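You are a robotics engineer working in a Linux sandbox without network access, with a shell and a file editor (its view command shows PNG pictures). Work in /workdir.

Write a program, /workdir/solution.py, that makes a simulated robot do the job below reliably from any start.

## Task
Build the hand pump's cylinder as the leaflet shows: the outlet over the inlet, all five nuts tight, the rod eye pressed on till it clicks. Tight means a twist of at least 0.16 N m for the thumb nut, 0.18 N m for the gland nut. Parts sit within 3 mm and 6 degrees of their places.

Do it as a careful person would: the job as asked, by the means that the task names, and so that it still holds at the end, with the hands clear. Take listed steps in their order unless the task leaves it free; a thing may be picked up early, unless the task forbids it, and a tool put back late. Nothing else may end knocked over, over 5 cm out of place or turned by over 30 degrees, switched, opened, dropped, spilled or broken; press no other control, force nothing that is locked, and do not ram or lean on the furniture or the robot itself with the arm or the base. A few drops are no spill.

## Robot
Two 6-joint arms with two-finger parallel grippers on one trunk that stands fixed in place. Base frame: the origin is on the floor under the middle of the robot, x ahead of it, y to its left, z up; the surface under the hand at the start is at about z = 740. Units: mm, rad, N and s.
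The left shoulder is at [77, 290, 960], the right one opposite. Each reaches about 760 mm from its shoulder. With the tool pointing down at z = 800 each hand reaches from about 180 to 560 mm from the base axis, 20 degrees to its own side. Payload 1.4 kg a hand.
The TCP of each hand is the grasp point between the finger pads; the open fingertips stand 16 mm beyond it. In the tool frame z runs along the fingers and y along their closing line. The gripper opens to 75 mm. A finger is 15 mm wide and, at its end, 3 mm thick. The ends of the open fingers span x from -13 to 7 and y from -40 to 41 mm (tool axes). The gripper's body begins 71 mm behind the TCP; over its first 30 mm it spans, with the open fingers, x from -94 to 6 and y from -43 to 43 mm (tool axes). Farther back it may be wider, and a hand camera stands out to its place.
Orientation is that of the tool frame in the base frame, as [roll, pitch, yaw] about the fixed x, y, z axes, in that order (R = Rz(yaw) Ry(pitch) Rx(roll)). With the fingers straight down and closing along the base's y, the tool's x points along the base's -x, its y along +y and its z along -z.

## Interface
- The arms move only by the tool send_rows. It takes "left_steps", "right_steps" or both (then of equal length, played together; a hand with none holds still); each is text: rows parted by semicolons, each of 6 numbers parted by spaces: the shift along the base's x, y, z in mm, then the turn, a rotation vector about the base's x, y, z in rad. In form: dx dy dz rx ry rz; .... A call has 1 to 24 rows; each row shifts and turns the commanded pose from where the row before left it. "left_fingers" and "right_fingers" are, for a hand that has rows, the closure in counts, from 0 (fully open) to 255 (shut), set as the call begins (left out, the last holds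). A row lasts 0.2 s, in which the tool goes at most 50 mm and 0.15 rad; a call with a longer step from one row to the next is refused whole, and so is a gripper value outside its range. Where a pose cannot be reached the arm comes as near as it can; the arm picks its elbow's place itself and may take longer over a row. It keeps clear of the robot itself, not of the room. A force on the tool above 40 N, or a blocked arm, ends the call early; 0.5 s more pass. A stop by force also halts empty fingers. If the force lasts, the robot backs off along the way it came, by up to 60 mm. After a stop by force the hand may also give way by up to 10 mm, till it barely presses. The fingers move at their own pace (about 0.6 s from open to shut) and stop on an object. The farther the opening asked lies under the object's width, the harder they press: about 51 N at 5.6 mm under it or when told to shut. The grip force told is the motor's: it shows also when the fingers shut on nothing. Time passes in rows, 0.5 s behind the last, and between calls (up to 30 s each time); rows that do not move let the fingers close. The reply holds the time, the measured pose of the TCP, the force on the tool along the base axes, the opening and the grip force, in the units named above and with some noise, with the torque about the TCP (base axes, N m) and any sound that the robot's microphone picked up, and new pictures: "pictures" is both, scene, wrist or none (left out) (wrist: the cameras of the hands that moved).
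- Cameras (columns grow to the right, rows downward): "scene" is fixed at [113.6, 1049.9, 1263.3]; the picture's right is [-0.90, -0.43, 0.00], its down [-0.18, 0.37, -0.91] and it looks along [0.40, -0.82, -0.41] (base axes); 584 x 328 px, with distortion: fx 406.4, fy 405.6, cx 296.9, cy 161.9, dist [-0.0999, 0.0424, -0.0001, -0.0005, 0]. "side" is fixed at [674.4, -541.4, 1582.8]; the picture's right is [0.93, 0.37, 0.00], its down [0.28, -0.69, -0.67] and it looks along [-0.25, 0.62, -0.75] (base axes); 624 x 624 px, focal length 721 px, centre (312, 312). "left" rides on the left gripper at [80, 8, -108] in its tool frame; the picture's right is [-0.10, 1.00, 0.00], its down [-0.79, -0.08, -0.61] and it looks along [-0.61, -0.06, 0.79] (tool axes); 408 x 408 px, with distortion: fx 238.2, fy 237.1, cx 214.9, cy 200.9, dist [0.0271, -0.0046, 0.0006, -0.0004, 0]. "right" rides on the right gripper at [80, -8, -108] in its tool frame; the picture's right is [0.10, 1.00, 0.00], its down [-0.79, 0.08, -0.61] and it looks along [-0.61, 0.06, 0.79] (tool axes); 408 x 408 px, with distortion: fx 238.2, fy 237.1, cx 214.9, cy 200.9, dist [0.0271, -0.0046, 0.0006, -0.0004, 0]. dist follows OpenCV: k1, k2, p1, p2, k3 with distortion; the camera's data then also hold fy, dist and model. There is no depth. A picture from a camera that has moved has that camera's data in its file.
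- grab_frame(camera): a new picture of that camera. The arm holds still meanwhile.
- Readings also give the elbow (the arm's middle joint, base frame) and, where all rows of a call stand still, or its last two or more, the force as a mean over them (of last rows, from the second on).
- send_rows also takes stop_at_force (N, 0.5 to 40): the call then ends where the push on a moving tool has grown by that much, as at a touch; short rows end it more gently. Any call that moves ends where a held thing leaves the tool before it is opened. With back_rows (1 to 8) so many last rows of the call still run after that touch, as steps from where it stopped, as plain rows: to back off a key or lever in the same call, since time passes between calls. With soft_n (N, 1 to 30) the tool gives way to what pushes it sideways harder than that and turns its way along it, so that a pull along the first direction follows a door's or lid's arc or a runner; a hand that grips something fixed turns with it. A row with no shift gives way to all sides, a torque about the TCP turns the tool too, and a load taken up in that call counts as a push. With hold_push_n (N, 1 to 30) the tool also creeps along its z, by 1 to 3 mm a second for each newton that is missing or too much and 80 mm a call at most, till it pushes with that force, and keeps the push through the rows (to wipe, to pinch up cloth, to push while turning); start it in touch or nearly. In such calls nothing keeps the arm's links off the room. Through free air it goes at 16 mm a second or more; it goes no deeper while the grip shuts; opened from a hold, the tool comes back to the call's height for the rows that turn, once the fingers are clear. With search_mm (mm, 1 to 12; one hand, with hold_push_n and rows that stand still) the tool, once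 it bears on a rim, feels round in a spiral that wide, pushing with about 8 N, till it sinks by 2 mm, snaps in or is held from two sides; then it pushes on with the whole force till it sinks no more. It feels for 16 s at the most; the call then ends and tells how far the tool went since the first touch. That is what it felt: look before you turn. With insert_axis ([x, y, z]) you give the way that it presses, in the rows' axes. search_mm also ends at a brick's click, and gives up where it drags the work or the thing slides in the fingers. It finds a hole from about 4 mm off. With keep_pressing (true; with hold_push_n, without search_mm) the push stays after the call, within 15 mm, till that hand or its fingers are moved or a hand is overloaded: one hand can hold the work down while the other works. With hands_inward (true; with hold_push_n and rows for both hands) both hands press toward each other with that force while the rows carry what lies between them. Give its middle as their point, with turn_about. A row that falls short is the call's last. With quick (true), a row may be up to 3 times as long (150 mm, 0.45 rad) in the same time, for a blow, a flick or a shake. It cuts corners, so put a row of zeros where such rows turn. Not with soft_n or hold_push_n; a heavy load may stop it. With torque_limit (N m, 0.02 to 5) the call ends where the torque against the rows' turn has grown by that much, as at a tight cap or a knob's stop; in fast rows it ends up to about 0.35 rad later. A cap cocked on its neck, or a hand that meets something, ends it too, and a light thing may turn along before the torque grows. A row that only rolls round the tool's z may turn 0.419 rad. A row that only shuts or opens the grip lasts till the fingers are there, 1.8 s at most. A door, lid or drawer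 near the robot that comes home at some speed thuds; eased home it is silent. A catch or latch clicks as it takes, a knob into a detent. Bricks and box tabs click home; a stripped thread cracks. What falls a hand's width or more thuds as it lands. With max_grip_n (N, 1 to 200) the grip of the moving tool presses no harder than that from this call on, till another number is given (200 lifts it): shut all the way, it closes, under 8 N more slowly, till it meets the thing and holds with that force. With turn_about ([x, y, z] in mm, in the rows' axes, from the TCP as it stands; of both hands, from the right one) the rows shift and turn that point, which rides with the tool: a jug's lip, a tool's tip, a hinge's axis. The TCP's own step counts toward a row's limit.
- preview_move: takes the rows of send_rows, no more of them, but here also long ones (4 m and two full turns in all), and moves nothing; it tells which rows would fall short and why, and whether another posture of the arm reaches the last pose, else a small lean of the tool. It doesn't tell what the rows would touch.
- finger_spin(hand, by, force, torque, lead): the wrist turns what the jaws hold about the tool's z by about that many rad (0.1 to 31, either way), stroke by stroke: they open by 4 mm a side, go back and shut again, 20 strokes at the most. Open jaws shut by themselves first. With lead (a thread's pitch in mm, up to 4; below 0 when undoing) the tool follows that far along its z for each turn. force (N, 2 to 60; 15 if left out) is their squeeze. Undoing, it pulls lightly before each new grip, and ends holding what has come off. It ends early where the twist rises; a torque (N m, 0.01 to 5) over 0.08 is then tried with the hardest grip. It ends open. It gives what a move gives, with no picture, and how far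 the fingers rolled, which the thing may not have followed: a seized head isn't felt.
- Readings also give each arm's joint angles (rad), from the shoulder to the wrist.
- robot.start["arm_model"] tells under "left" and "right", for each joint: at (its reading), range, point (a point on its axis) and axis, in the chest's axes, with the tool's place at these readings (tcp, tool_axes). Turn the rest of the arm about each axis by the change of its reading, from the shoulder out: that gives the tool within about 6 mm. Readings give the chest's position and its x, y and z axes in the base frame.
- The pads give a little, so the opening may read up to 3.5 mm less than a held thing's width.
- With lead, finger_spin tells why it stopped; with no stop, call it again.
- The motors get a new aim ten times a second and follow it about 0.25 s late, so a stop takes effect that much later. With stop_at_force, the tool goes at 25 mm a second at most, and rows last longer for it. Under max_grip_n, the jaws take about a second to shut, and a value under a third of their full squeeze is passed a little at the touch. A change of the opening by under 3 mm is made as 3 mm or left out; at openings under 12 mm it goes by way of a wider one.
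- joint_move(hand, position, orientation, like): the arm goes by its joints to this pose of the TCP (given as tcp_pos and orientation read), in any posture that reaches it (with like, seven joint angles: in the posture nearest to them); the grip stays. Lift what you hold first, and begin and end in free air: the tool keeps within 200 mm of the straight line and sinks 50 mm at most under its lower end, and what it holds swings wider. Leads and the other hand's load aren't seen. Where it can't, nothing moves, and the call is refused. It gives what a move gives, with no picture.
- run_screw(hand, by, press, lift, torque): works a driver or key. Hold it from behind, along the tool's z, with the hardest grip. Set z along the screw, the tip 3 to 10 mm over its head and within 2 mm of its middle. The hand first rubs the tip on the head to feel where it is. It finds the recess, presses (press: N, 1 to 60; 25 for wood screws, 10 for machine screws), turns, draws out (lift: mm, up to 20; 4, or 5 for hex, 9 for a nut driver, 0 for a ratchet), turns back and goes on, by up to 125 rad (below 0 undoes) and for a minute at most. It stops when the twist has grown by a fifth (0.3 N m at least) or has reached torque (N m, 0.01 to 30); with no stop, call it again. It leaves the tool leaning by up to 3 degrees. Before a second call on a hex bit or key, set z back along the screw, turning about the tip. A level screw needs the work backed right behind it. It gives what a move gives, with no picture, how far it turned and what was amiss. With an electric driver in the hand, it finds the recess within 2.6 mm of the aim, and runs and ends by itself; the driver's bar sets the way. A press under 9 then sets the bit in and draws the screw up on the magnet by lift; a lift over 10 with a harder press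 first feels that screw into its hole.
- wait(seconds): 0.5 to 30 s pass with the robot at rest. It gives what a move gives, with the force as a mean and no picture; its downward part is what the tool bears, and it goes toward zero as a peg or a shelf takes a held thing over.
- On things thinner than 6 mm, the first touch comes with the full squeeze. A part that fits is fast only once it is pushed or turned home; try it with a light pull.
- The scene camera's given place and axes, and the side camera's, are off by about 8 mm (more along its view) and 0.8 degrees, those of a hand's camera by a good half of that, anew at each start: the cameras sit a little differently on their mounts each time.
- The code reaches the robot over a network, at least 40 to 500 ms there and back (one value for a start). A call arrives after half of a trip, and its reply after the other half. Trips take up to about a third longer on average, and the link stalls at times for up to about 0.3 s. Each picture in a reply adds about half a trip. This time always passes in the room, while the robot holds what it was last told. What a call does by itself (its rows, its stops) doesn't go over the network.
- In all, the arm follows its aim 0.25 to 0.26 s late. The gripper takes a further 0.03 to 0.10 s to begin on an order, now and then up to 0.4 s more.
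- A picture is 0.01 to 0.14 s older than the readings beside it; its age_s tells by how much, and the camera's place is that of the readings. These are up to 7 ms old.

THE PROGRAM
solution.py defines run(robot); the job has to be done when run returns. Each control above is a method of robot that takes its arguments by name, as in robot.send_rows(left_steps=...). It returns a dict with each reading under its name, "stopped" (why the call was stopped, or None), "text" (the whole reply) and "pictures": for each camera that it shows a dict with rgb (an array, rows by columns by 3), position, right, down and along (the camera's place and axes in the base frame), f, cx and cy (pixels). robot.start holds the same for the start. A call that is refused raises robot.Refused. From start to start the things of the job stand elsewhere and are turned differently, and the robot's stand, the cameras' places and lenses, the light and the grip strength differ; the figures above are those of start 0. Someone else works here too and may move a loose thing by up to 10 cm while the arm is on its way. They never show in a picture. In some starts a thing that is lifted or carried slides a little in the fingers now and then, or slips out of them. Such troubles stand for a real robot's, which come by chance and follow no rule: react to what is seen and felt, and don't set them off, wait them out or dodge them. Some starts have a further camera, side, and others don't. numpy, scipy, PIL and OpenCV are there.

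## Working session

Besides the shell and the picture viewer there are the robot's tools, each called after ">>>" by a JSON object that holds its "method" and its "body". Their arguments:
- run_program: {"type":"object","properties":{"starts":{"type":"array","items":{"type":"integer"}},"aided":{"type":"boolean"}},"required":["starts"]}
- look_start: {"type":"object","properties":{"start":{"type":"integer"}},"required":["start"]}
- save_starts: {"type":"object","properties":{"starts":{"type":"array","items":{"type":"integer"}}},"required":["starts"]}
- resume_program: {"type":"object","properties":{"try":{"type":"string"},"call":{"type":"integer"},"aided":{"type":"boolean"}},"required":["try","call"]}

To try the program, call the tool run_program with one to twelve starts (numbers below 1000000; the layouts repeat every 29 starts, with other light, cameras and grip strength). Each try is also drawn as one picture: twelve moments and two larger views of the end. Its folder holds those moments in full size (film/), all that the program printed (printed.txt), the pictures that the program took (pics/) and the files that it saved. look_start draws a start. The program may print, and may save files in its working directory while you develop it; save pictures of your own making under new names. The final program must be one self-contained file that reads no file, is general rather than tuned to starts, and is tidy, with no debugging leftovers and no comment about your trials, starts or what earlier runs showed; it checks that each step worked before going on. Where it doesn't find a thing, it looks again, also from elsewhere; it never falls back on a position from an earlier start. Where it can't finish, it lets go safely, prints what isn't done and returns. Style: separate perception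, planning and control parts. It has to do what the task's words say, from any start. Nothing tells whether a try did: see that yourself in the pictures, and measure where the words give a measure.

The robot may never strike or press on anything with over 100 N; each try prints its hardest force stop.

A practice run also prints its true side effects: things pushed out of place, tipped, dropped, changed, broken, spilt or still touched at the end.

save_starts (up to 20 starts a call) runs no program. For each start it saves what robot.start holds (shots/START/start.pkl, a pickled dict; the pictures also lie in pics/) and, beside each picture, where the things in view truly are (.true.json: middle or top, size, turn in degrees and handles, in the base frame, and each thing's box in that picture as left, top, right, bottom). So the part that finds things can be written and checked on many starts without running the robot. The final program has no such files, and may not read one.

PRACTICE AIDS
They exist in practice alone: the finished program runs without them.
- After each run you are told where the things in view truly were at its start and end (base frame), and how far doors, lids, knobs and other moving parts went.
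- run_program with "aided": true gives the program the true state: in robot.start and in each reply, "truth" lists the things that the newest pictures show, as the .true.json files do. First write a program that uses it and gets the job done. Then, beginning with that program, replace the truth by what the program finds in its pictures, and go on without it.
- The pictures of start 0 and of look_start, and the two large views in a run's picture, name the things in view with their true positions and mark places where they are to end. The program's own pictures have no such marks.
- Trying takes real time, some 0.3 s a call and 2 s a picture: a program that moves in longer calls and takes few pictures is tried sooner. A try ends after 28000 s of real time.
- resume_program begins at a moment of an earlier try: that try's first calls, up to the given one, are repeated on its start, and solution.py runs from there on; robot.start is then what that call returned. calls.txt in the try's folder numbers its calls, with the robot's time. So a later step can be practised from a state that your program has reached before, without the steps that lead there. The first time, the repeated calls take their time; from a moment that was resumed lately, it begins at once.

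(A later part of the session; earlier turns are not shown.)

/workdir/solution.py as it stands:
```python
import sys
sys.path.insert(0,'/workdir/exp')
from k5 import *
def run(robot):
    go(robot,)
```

>>> {"method": "run_program", "body": {"starts": [29,30,31,36,37,38,47,35,39,41], "aided": true}}

```text
start 29: the program ran to its end; ended at 3213 s after 919 calls; force stops 0; side effects: pump buffer on the floor; picture: runs/043_start29/film.png
truly, at the start (base frame, mm): valve ball middle [638.0, 112.0, 749.0], turned -70.0 degrees; barrel seal middle [531.0, -42.0, 762.0], turned 0.0 degrees; clear barrel middle [495.0, 401.0, 797.0], turned -146.0 degrees; pump piston middle [616.0, 47.0, 821.0], turned -174.0 degrees; valve disc middle [532.0, -127.0, 762.0], turned 0.0 degrees; cylinder head middle [339.0, 382.0, 757.0], turned 146.0 degrees; gland seal middle [471.0, -27.0, 762.0], turned 0.0 degrees; rubber buffer middle [706.0, -151.0, 745.0], turned 75.0 degrees; thumb nut middle [353.0, -60.0, 747.0], turned -4.0 degrees; thumb nut middle [345.0, -239.0, 747.0], turned -176.0 degrees; thumb nut middle [482.0, -219.0, 759.0], turned 160.0 degrees; thumb nut middle [357.0, 100.0, 747.0], turned -175.0 degrees; gland nut middle [415.0, -266.0, 748.0], turned 58.0 degrees; rod eye middle [400.0, -176.0, 761.0], turned 140.0 degrees; parts board middle [472.0, -112.0, 752.0], turned -90.0 degrees; cylinder foot middle [494.0, 121.0, 824.0], turned -90.0 degrees
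truly, at the end (base frame, mm): valve ball middle [336.0, -56.0, 749.0], turned -95.0 degrees; barrel seal middle [455.0, 77.0, 742.0], turned -10.0 degrees; clear barrel middle [511.0, 427.0, 797.0], turned -146.0 degrees; pump piston middle [412.0, -26.0, 833.0], turned 59.0 degrees; valve disc middle [502.0, 282.0, 742.0], turned 41.0 degrees; cylinder head middle [405.0, 507.0, 757.0], turned 0.0 degrees; gland seal middle [370.0, 379.0, 742.0], turned 145.0 degrees; rubber buffer middle [405.0, 27.0, 12.0], turned 90.0 degrees; thumb nut middle [322.0, -171.0, 752.0], turned -135.0 degrees; thumb nut middle [343.0, -239.0, 747.0], turned -175.0 degrees; thumb nut middle [482.0, -219.0, 759.0], turned 160.0 degrees; thumb nut middle [311.0, -29.0, 747.0], turned -166.0 degrees; gland nut middle [335.0, -108.0, 754.0], turned 45.0 degrees; rod eye middle [429.0, 628.0, 749.0], turned 136.0 degrees; parts board middle [472.0, -112.0, 752.0], turned -90.0 degrees; cylinder foot middle [380.0, 198.0, 824.0], turned -78.0 degrees
gland seal@58 h79 t0: 17; head@103 h49 t0: 13; barrel seal@129 h152 t0: 14; thumb nut@156 h116 t90: 13WRONG; thumb nut@181 h139 t179: 37WRONG; ball@230 h292 t0: 23WRONG; gland nut@266 h24 t179: 48WRONG m1; piston@327 h112 t96: 35 m1; eye@374 h98 t90: 15; disc@403 h208 t0: 28; thumb nut@444 h40 t0: 13; barrel@486 h23 t0: 13; buffer@510 h186 tNone: FAIL none found.; gland seal@776 h29 t0: 29; head@820 h10 t0: 13; barrel seal@844 h167 t0: 14; thumb nut@871 h29 t179: 37
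survey@58 missing [] t=3213.4 pics=530 real=4418 cpu=727 mem=388

start 30: the program ran to its end; ended at 3541 s after 1048 calls; force stops 0; side effects: none; picture: runs/043_start30/film.png
truly, at the start (base frame, mm): valve ball middle [265.0, -294.0, 749.0], turned 142.0 degrees; barrel seal middle [460.0, -147.0, 762.0], turned -34.0 degrees; clear barrel middle [649.0, 147.0, 797.0], turned -151.0 degrees; pump piston middle [715.0, 352.0, 821.0], turned 44.0 degrees; valve disc middle [414.0, -219.0, 762.0], turned -34.0 degrees; cylinder head middle [484.0, 187.0, 757.0], turned 26.0 degrees; gland seal middle [419.0, -101.0, 762.0], turned -34.0 degrees; rubber buffer middle [310.0, 1.0, 745.0], turned -111.0 degrees; thumb nut middle [321.0, -322.0, 747.0], turned -63.0 degrees; thumb nut middle [426.0, -360.0, 747.0], turned -167.0 degrees; thumb nut middle [526.0, -268.0, 747.0], turned -68.0 degrees; thumb nut middle [259.0, -118.0, 747.0], turned 68.0 degrees; gland nut middle [463.0, -289.0, 748.0], turned 33.0 degrees; rod eye middle [237.0, -180.0, 749.0], turned -42.0 degrees; parts board middle [373.0, -173.0, 752.0], turned -124.0 degrees; cylinder foot middle [520.0, 9.0, 824.0], turned -124.0 degrees
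truly, at the end (base frame, mm): 
eye@57 h15 t90: 24; disc@136 h204 t0: 29; thumb nut@180 h33 t179: 113; barrel@306 h14 t0: 27; buffer@345 h33 t0: 14; gland seal@370 h129 t0: 17; head@399 h94 t0: 14; barrel seal@426 h135 t0: 25; thumb nut@463 h124 t0: 14; thumb nut@489 h27 t179: 34; ball@536 h26 t0: 18; gland nut@565 h23 t0: 28; piston@605 h87 t96: 73WRONG m3; eye@693 h31 t0: 13WRONG; disc@733 h89 t0: 28WRONG; thumb nut@775 h67 t179: FAIL not brought.
survey@57 missing [] t=3540.3 pics=531 real=5016 cpu=753 mem=386

start 31: the program ran to its end; ended at 3781 s after 985 calls; force stops 0; side effects: pump piston on the floor; picture: runs/043_start31/film.png
truly, at the start (base frame, mm): valve ball middle [389.0, 28.0, 749.0], turned -73.0 degrees; barrel seal middle [576.0, 97.0, 762.0], turned 14.0 degrees; clear barrel middle [526.0, 435.0, 797.0], turned 45.0 degrees; pump piston middle [312.0, 577.0, 821.0], turned 157.0 degrees; valve disc middle [599.0, 15.0, 762.0], turned 14.0 degrees; cylinder head middle [384.0, 369.0, 757.0], turned 112.0 degrees; gland seal middle [515.0, 98.0, 762.0], turned 14.0 degrees; rubber buffer middle [372.0, 254.0, 745.0], turned 19.0 degrees; thumb nut middle [658.0, -38.0, 751.0], turned -120.0 degrees; thumb nut middle [407.0, 280.0, 747.0], turned -78.0 degrees; thumb nut middle [360.0, 169.0, 747.0], turned -33.0 degrees; thumb nut middle [437.0, 47.0, 759.0], turned -131.0 degrees; gland nut middle [433.0, 121.0, 755.0], turned -155.0 degrees; rod eye middle [625.0, -103.0, 749.0], turned -74.0 degrees; cylinder foot middle [501.0, 246.0, 824.0], turned -76.0 degrees; parts board middle [537.0, 16.0, 752.0], turned -76.0 degrees
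truly, at the end (base frame, mm): valve ball middle [368.0, 36.0, 749.0], turned -75.0 degrees; barrel seal middle [454.0, 626.0, 742.0], turned 89.0 degrees; clear barrel middle [442.0, 177.0, 797.0], turned 178.0 degrees; pump piston middle [123.0, 419.0, 15.0], turned 107.0 degrees; valve disc middle [489.0, 13.0, 754.0], turned 1.0 degrees; cylinder head middle [390.0, 527.0, 757.0], turned 1.0 degrees; gland seal middle [369.0, -12.0, 742.0], turned 1.0 degrees; rubber buffer middle [379.0, 635.0, 745.0], turned 56.0 degrees; thumb nut middle [661.0, -37.0, 750.0], turned -123.0 degrees; thumb nut middle [367.0, 84.0, 747.0], turned 58.0 degrees; thumb nut middle [513.0, 278.0, 747.0], turned 81.0 degrees; thumb nut middle [455.0, 49.0, 759.0], turned -119.0 degrees; gland nut middle [345.0, 129.0, 748.0], turned -44.0 degrees; rod eye middle [380.0, -73.0, 756.0], turned 117.0 degrees; cylinder foot middle [383.0, 351.0, 824.0], turned -78.0 degrees; pump leaflet middle [707.0, 582.0, 873.0], turned -77.0 degrees
gland nut@56 h78 t89: 84; piston@189 h19 t0: 13; eye@213 h38 t90: 26; disc@274 h44 t29: 31; thumb nut@319 h144 t0: 13; barrel@344 h105 t89: 26; buffer@382 h29 t0: 15WRONG; gland seal@408 h114 t0: 21WRONG; head@470 h1 t0: 16WRONG; barrel seal@498 h48 t0: 16WRONG; thumb nut@525 h31 t179: 44; thumb nut@581 h40 t0: 20; ball@615 h30 t0: 16; gland nut@642 h21 t89: 111 m4; piston@767 FAIL the piston was not found.
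survey@56 missing [] t=3780.3 pics=578 real=6086 cpu=1604 mem=390

start 36: the program ran to its end; ended at 1032 s after 364 calls; force stops 0; side effects: none; picture: runs/043_start36/film.png
truly, at the start (base frame, mm): valve ball middle [360.0, -228.0, 749.0], turned 23.0 degrees; barrel seal middle [553.0, -122.0, 762.0], turned 4.0 degrees; clear barrel middle [575.0, 338.0, 797.0], turned 5.0 degrees; pump piston middle [577.0, 243.0, 821.0], turned -27.0 degrees; valve disc middle [561.0, -207.0, 762.0], turned 4.0 degrees; cylinder head middle [345.0, 225.0, 757.0], turned -111.0 degrees; gland seal middle [492.0, -112.0, 762.0], turned 4.0 degrees; rubber buffer middle [420.0, -163.0, 757.0], turned 24.0 degrees; thumb nut middle [419.0, 1.0, 747.0], turned -37.0 degrees; thumb nut middle [676.0, -147.0, 747.0], turned 52.0 degrees; thumb nut middle [380.0, -100.0, 747.0], turned -177.0 degrees; thumb nut middle [631.0, -334.0, 747.0], turned 11.0 degrees; gland nut middle [517.0, -61.0, 748.0], turned -9.0 degrees; rod eye middle [370.0, -149.0, 749.0], turned 0.0 degrees; cylinder foot middle [502.0, 37.0, 824.0], turned -86.0 degrees; parts board middle [500.0, -197.0, 752.0], turned -86.0 degrees
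truly, at the end (base frame, mm): valve ball middle [360.0, -228.0, 749.0], turned 23.0 degrees; barrel seal middle [553.0, -122.0, 762.0], turned 4.0 degrees; clear barrel middle [575.0, 338.0, 797.0], turned 5.0 degrees; pump piston middle [579.0, 247.0, 821.0], turned -27.0 degrees; valve disc middle [561.0, -207.0, 762.0], turned 4.0 degrees; cylinder head middle [562.0, 183.0, 757.0], turned -125.0 degrees; gland seal middle [377.0, 546.0, 742.0], turned 93.0 degrees; rubber buffer middle [420.0, -163.0, 757.0], turned 24.0 degrees; thumb nut middle [419.0, 1.0, 747.0], turned -37.0 degrees; thumb nut middle [676.0, -147.0, 747.0], turned 52.0 degrees; thumb nut middle [380.0, -100.0, 747.0], turned -177.0 degrees; thumb nut middle [631.0, -334.0, 747.0], turned 11.0 degrees; gland nut middle [517.0, -61.0, 748.0], turned -9.0 degrees; rod eye middle [370.0, -149.0, 749.0], turned 0.0 degrees; cylinder foot middle [354.0, 145.0, 824.0], turned -87.0 degrees; pump leaflet middle [841.0, 285.0, 873.0], turned -86.0 degrees
gland seal@64 h147 t0: 20; head@124 FAIL the head cannot be reached as it seemed.
survey@64 missing [] t=1031.8 pics=204 real=1730 cpu=167 mem=391

start 37: the program ran to its end; ended at 3830 s after 1008 calls; force stops 0; side effects: none; picture: runs/043_start37/film.png
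truly, at the start (base frame, mm): valve ball middle [338.0, 38.0, 749.0], turned 146.0 degrees; barrel seal middle [515.0, -46.0, 762.0], turned -2.0 degrees; clear barrel middle [423.0, 320.0, 797.0], turned 148.0 degrees; pump piston middle [267.0, 297.0, 821.0], turned -71.0 degrees; valve disc middle [514.0, -131.0, 762.0], turned -2.0 degrees; cylinder head middle [350.0, 436.0, 757.0], turned 160.0 degrees; gland seal middle [455.0, -29.0, 762.0], turned -2.0 degrees; rubber buffer middle [713.0, -111.0, 745.0], turned 78.0 degrees; thumb nut middle [428.0, 17.0, 747.0], turned -21.0 degrees; thumb nut middle [602.0, 35.0, 747.0], turned -10.0 degrees; thumb nut middle [334.0, 120.0, 747.0], turned 74.0 degrees; thumb nut middle [534.0, 17.0, 747.0], turned 137.0 degrees; gland nut middle [321.0, 178.0, 748.0], turned -31.0 degrees; rod eye middle [379.0, 1.0, 761.0], turned -21.0 degrees; cylinder foot middle [474.0, 157.0, 824.0], turned -76.0 degrees; parts board middle [454.0, -114.0, 752.0], turned -92.0 degrees
truly, at the end (base frame, mm): 
thumb nut@64 h29 t179: 41; barrel@146 h178 t89: 25; buffer@183 h32 t0: 27WRONG; gland seal@224 h76 t0: 38WRONG; head@290 h59 t0: 51WRONG; barrel seal@361 h0 tNone: FAIL the barrel seal was not gripped.; thumb nut@592 h159 t90: 39WRONG m1; thumb nut@651 FAIL the left arm was stopped on its way: sto
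survey@64 missing [] t=3829.6 pics=583 real=5218 cpu=658 mem=393

start 38: the program ran to its end; ended at 3705 s after 1053 calls; force stops 0; side effects: none; picture: runs/043_start38/film.png
truly, at the start (base frame, mm): valve ball middle [617.0, 97.0, 749.0], turned -1.0 degrees; barrel seal middle [504.0, 69.0, 762.0], turned 15.0 degrees; clear barrel middle [422.0, 414.0, 797.0], turned -37.0 degrees; pump piston middle [527.0, 463.0, 821.0], turned -40.0 degrees; valve disc middle [528.0, -13.0, 762.0], turned 15.0 degrees; cylinder head middle [284.0, 406.0, 757.0], turned -89.0 degrees; gland seal middle [442.0, 68.0, 762.0], turned 15.0 degrees; rubber buffer middle [456.0, 152.0, 745.0], turned -75.0 degrees; thumb nut middle [281.0, 300.0, 747.0], turned -142.0 degrees; thumb nut middle [383.0, 156.0, 747.0], turned -36.0 degrees; thumb nut middle [668.0, -3.0, 747.0], turned 64.0 degrees; thumb nut middle [622.0, -132.0, 747.0], turned 30.0 degrees; gland nut middle [397.0, 327.0, 748.0], turned -35.0 degrees; rod eye middle [564.0, 194.0, 749.0], turned -81.0 degrees; cylinder foot middle [469.0, 246.0, 824.0], turned -76.0 degrees; parts board middle [466.0, -14.0, 752.0], turned -75.0 degrees
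truly, at the end (base frame, mm): valve ball middle [346.0, 108.0, 749.0], turned -97.0 degrees; barrel seal middle [414.0, 1.0, 754.0], turned 47.0 degrees; clear barrel middle [488.0, 395.0, 797.0], turned -116.0 degrees; pump piston middle [482.0, 510.0, 821.0], turned -30.0 degrees; valve disc middle [427.0, -72.0, 754.0], turned 2.0 degrees; cylinder head middle [328.0, 517.0, 757.0], turned -172.0 degrees; gland seal middle [418.0, -1.0, 754.0], turned 15.0 degrees; rubber buffer middle [1002.0, 151.0, 748.0], turned 15.0 degrees; thumb nut middle [310.0, 586.0, 747.0], turned -167.0 degrees; thumb nut middle [383.0, 156.0, 747.0], turned -36.0 degrees; thumb nut middle [359.0, 598.0, 747.0], turned -85.0 degrees; thumb nut middle [393.0, 56.0, 759.0], turned 30.0 degrees; gland nut middle [493.0, 608.0, 748.0], turned 29.0 degrees; rod eye middle [432.0, 660.0, 749.0], turned -44.0 degrees; cylinder foot middle [397.0, 260.0, 824.0], turned -75.0 degrees; pump leaflet middle [725.0, 460.0, 873.0], turned -78.0 degrees
head@53 h24 t0: 15; barrel seal@101 h208 t18: 15; thumb nut@131 h154 t179: 57 m2; thumb nut@201 h24 t90: 26; ball@241 h26 t0: 14; gland nut@267 h116 t0: 13; piston@293 h20 t0: 14; eye@318 h94 t89: 71 m2; disc@401 h50 t0: 16; thumb nut@443 h32 t0: 13; barrel@468 h33 t89: 23; buffer@504 h152 tNone: FAIL none found.; gland seal@822 h50 t0: 12; head@846 FAIL the head cannot be reached as it seemed.
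survey@53 missing [] t=3705.3 pics=549 real=5268 cpu=686 mem=389

start 47: the program ran to its end; ended at 2045 s after 552 calls; force stops 0; side effects: pump barrel on the floor; picture: runs/043_start47/film.png
truly, at the start (base frame, mm): valve ball middle [525.0, -157.0, 749.0], turned -167.0 degrees; barrel seal middle [481.0, -91.0, 762.0], turned -31.0 degrees; clear barrel middle [374.0, 132.0, 797.0], turned 89.0 degrees; pump piston middle [595.0, 178.0, 821.0], turned 21.0 degrees; valve disc middle [440.0, -165.0, 762.0], turned -31.0 degrees; cylinder head middle [652.0, 329.0, 757.0], turned -126.0 degrees; gland seal middle [437.0, -47.0, 762.0], turned -31.0 degrees; rubber buffer middle [427.0, -268.0, 752.0], turned -158.0 degrees; thumb nut middle [339.0, -275.0, 747.0], turned 128.0 degrees; thumb nut middle [219.0, -89.0, 747.0], turned 43.0 degrees; thumb nut middle [242.0, -184.0, 747.0], turned -156.0 degrees; thumb nut middle [563.0, -30.0, 747.0], turned 174.0 degrees; gland nut middle [267.0, -62.0, 748.0], turned -139.0 degrees; rod eye middle [592.0, -133.0, 749.0], turned -109.0 degrees; parts board middle [396.0, -121.0, 752.0], turned -121.0 degrees; cylinder foot middle [519.0, 64.0, 824.0], turned -121.0 degrees
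truly, at the end (base frame, mm): valve ball middle [525.0, -157.0, 749.0], turned -167.0 degrees; barrel seal middle [481.0, -91.0, 762.0], turned -31.0 degrees; clear barrel middle [1169.0, 288.0, 26.0], turned -165.0 degrees; pump piston middle [522.0, 376.0, 821.0], turned 39.0 degrees; valve disc middle [513.0, 234.0, 742.0], turned -16.0 degrees; cylinder head middle [652.0, 329.0, 757.0], turned -126.0 degrees; gland seal middle [437.0, -47.0, 762.0], turned -31.0 degrees; rubber buffer middle [427.0, -268.0, 752.0], turned -158.0 degrees; thumb nut middle [339.0, -275.0, 747.0], turned 128.0 degrees; thumb nut middle [347.0, -156.0, 764.0], turned 45.0 degrees; thumb nut middle [242.0, -184.0, 747.0], turned -156.0 degrees; thumb nut middle [563.0, -30.0, 747.0], turned 174.0 degrees; gland nut middle [490.0, 309.0, 748.0], turned 27.0 degrees; rod eye middle [441.0, 272.0, 756.0], turned -145.0 degrees; cylinder foot middle [363.0, 122.0, 824.0], turned -133.0 degrees; parts board middle [396.0, -121.0, 752.0], turned -121.0 degrees
gland nut@54 h22 t0: 33; piston@124 h17 t0: 13; eye@148 h22 t104: 114 m1; disc@275 h203 t0: 22; thumb nut@309 h31 t179: 27; barrel@350 FAIL the barrel was not found.
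survey@54 missing [] t=2044.6 pics=375 real=4041 cpu=1113 mem=390

start 35: the program ran to its end; ended at 3208 s after 799 calls; force stops 0; side effects: none; picture: runs/043_start35/film.png
truly, at the start (base frame, mm): valve ball middle [373.0, 29.0, 749.0], turned -102.0 degrees; barrel seal middle [504.0, -62.0, 762.0], turned 2.0 degrees; clear barrel middle [629.0, 257.0, 797.0], turned -173.0 degrees; pump piston middle [488.0, 346.0, 821.0], turned 130.0 degrees; valve disc middle [509.0, -147.0, 762.0], turned 2.0 degrees; cylinder head middle [337.0, 305.0, 757.0], turned 124.0 degrees; gland seal middle [444.0, -49.0, 762.0], turned 2.0 degrees; rubber buffer middle [425.0, 97.0, 745.0], turned -88.0 degrees; thumb nut middle [562.0, 225.0, 747.0], turned -157.0 degrees; thumb nut middle [632.0, 68.0, 747.0], turned -33.0 degrees; thumb nut middle [418.0, 146.0, 747.0], turned -157.0 degrees; thumb nut middle [338.0, 117.0, 747.0], turned 176.0 degrees; gland nut middle [409.0, 192.0, 748.0], turned 75.0 degrees; rod eye middle [645.0, -82.0, 749.0], turned 178.0 degrees; cylinder foot middle [510.0, 119.0, 824.0], turned -83.0 degrees; parts board middle [449.0, -134.0, 752.0], turned -88.0 degrees
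truly, at the end (base frame, mm): valve ball middle [425.0, 168.0, 749.0], turned -155.0 degrees; barrel seal middle [503.0, -63.0, 762.0], turned 3.0 degrees; clear barrel middle [374.0, 263.0, 767.0], turned 110.0 degrees; pump piston middle [465.0, 230.0, 821.0], turned -173.0 degrees; valve disc middle [501.0, 87.0, 742.0], turned 3.0 degrees; cylinder head middle [460.0, 550.0, 757.0], turned -180.0 degrees; gland seal middle [443.0, -49.0, 762.0], turned 2.0 degrees; rubber buffer middle [426.0, 98.0, 745.0], turned -91.0 degrees; thumb nut middle [562.0, 225.0, 747.0], turned -157.0 degrees; thumb nut middle [453.0, 38.0, 747.0], turned 45.0 degrees; thumb nut middle [333.0, 61.0, 747.0], turned -94.0 degrees; thumb nut middle [338.0, 117.0, 747.0], turned 176.0 degrees; gland nut middle [370.0, 594.0, 755.0], turned 135.0 degrees; rod eye middle [393.0, 37.0, 756.0], turned 44.0 degrees; cylinder foot middle [342.0, 354.0, 824.0], turned -90.0 degrees; parts board middle [448.0, -134.0, 752.0], turned -88.0 degrees
ball@146 h34 t0: 94; gland nut@297 h115 t89: 17; piston@326 h139 t97: 82 m1; eye@420 h28 t93: 27; disc@484 h118 t0: 23; thumb nut@522 h146 t179: 52; barrel@586 FAIL the barrel was not found.
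survey@146 missing [] t=3207.9 pics=530 real=5454 cpu=1454 mem=452

start 39: the program ran to its end; ended at 2738 s after 706 calls; force stops 0; side effects: none; picture: runs/043_start39/film.png
truly, at the start (base frame, mm): valve ball middle [547.0, -299.0, 749.0], turned -67.0 degrees; barrel seal middle [480.0, -292.0, 762.0], turned -10.0 degrees; clear barrel middle [575.0, 63.0, 797.0], turned 24.0 degrees; pump piston middle [549.0, 181.0, 821.0], turned 107.0 degrees; valve disc middle [466.0, -376.0, 762.0], turned -10.0 degrees; cylinder head middle [312.0, -57.0, 757.0], turned 148.0 degrees; gland seal middle [423.0, -266.0, 762.0], turned -10.0 degrees; rubber buffer middle [324.0, -162.0, 745.0], turned -14.0 degrees; thumb nut middle [421.0, 24.0, 747.0], turned 90.0 degrees; thumb nut middle [549.0, -48.0, 747.0], turned 179.0 degrees; thumb nut middle [281.0, -441.0, 747.0], turned 18.0 degrees; thumb nut middle [276.0, -339.0, 747.0], turned 146.0 degrees; gland nut middle [609.0, -195.0, 748.0], turned 140.0 degrees; rod eye middle [526.0, -433.0, 749.0], turned -9.0 degrees; cylinder foot middle [472.0, -125.0, 824.0], turned -100.0 degrees; parts board middle [410.0, -350.0, 752.0], turned -100.0 degrees
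truly, at the end (base frame, mm): valve ball middle [478.0, 478.0, 749.0], turned 26.0 degrees; barrel seal middle [467.0, 395.0, 742.0], turned 79.0 degrees; clear barrel middle [550.0, 159.0, 767.0], turned -54.0 degrees; pump piston middle [390.0, 406.0, 821.0], turned -57.0 degrees; valve disc middle [404.0, 298.0, 742.0], turned 102.0 degrees; cylinder head middle [523.0, 288.0, 757.0], turned -180.0 degrees; gland seal middle [423.0, -266.0, 762.0], turned -10.0 degrees; rubber buffer middle [324.0, -162.0, 745.0], turned -14.0 degrees; thumb nut middle [574.0, 406.0, 752.0], turned 90.0 degrees; thumb nut middle [392.0, -106.0, 751.0], turned -135.0 degrees; thumb nut middle [398.0, -163.0, 751.0], turned 46.0 degrees; thumb nut middle [276.0, -339.0, 747.0], turned 146.0 degrees; gland nut middle [417.0, 467.0, 748.0], turned -99.0 degrees; rod eye middle [333.0, -59.0, 749.0], turned 45.0 degrees; cylinder foot middle [347.0, 138.0, 824.0], turned -110.0 degrees; parts board middle [410.0, -350.0, 752.0], turned -100.0 degrees
barrel seal@54 h37 t0: 15; thumb nut@123 h110 t179: 34; thumb nut@174 h97 t90: 12; ball@199 h33 t0: 13; gland nut@227 h23 t0: 28; piston@267 h15 t97: 106 m4; eye@384 h27 t88: 26; disc@423 h48 t0: 31; thumb nut@466 h32 t90: 20; barrel@499 FAIL the barrel was not found.
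survey@54 missing [] t=2737.4 pics=421 real=5453 cpu=1330 mem=391

start 41: the program ran to its end; ended at 2050 s after 739 calls; force stops 0; side effects: none; picture: runs/043_start41/film.png
truly, at the start (base frame, mm): valve ball middle [649.0, -208.0, 749.0], turned -68.0 degrees; barrel seal middle [552.0, -1.0, 762.0], turned 14.0 degrees; clear barrel middle [415.0, 404.0, 797.0], turned -151.0 degrees; pump piston middle [266.0, 367.0, 821.0], turned -85.0 degrees; valve disc middle [574.0, -83.0, 762.0], turned 14.0 degrees; cylinder head middle [375.0, 263.0, 757.0], turned -149.0 degrees; gland seal middle [490.0, 0.0, 762.0], turned 14.0 degrees; rubber buffer middle [421.0, -102.0, 757.0], turned -73.0 degrees; thumb nut middle [642.0, -157.0, 750.0], turned 129.0 degrees; thumb nut middle [363.0, -75.0, 747.0], turned 111.0 degrees; thumb nut middle [675.0, -118.0, 747.0], turned -99.0 degrees; thumb nut middle [369.0, 88.0, 747.0], turned 6.0 degrees; gland nut middle [581.0, 238.0, 748.0], turned -49.0 degrees; rod eye middle [413.0, -12.0, 761.0], turned -58.0 degrees; cylinder foot middle [477.0, 148.0, 824.0], turned -76.0 degrees; parts board middle [512.0, -83.0, 752.0], turned -76.0 degrees
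truly, at the end (base frame, mm): valve ball middle [649.0, -208.0, 749.0], turned -68.0 degrees; barrel seal middle [566.0, -11.0, 759.0], turned 10.0 degrees; clear barrel middle [379.0, 503.0, 797.0], turned -131.0 degrees; pump piston middle [266.0, 367.0, 821.0], turned -85.0 degrees; valve disc middle [512.0, 312.0, 742.0], turned 82.0 degrees; cylinder head middle [490.0, 235.0, 757.0], turned -60.0 degrees; gland seal middle [518.0, 9.0, 754.0], turned 168.0 degrees; rubber buffer middle [500.0, 397.0, 745.0], turned 132.0 degrees; thumb nut middle [642.0, -157.0, 750.0], turned 129.0 degrees; thumb nut middle [555.0, 244.0, 752.0], turned 36.0 degrees; thumb nut middle [675.0, -118.0, 747.0], turned -99.0 degrees; thumb nut middle [333.0, -34.0, 747.0], turned -6.0 degrees; gland nut middle [581.0, 239.0, 748.0], turned -49.0 degrees; rod eye middle [414.0, 611.0, 756.0], turned -138.0 degrees; cylinder foot middle [337.0, 123.0, 824.0], turned -100.0 degrees; pump leaflet middle [765.0, 399.0, 873.0], turned -75.0 degrees
eye@75 h41 t89: 24; disc@148 h160 t30: 18; thumb nut@179 h103 t90: 13; barrel@205 h25 t0: 13; buffer@229 h196 t0: 13; gland seal@255 h222 t0: FAIL the gland seal cannot be reached as it s; head@481 FAIL the head cannot be reached as it seemed.
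survey@75 missing [] t=2049.8 pics=302 real=2687 cpu=277 mem=394
```

```bash
cd /workdir && ls && wc -l src/*.py && cat shim.sh && cat exp/lg.sh && ls runs | tail -15
```

```text
build.py
exp
old
pics
runs
shim.sh
shots
solution.py
src
start0
truth.py
v
   221 src/a_geometry.py
   271 src/b_models.py
   533 src/c_estimate.py
   367 src/d_detect.py
   469 src/e_plan.py
   189 src/f_control.py
   368 src/g_hands.py
   538 src/h_task.py
  2956 total
#!/bin/sh
# usage: shim.sh module "args"
printf "import sys\nsys.path.insert(0,'/workdir/exp')\nfrom $1 import *\ndef run(robot):\n    go(robot,$2)\n" > /workdir/solution.py
#!/bin/sh
awk -v a=$2 -v b=$3 '$1>=a && $1<=b' /workdir/runs/$1/log.txt | grep -v "  force [0-9]" | sed 's/  */ /g' | cut -c1-${4:-130}
042_start43
042_start44
042_start46
042_start48
042_start51
043_start29
043_start30
043_start31
043_start35
043_start36
043_start37
043_start38
043_start39
043_start41
043_start47
```

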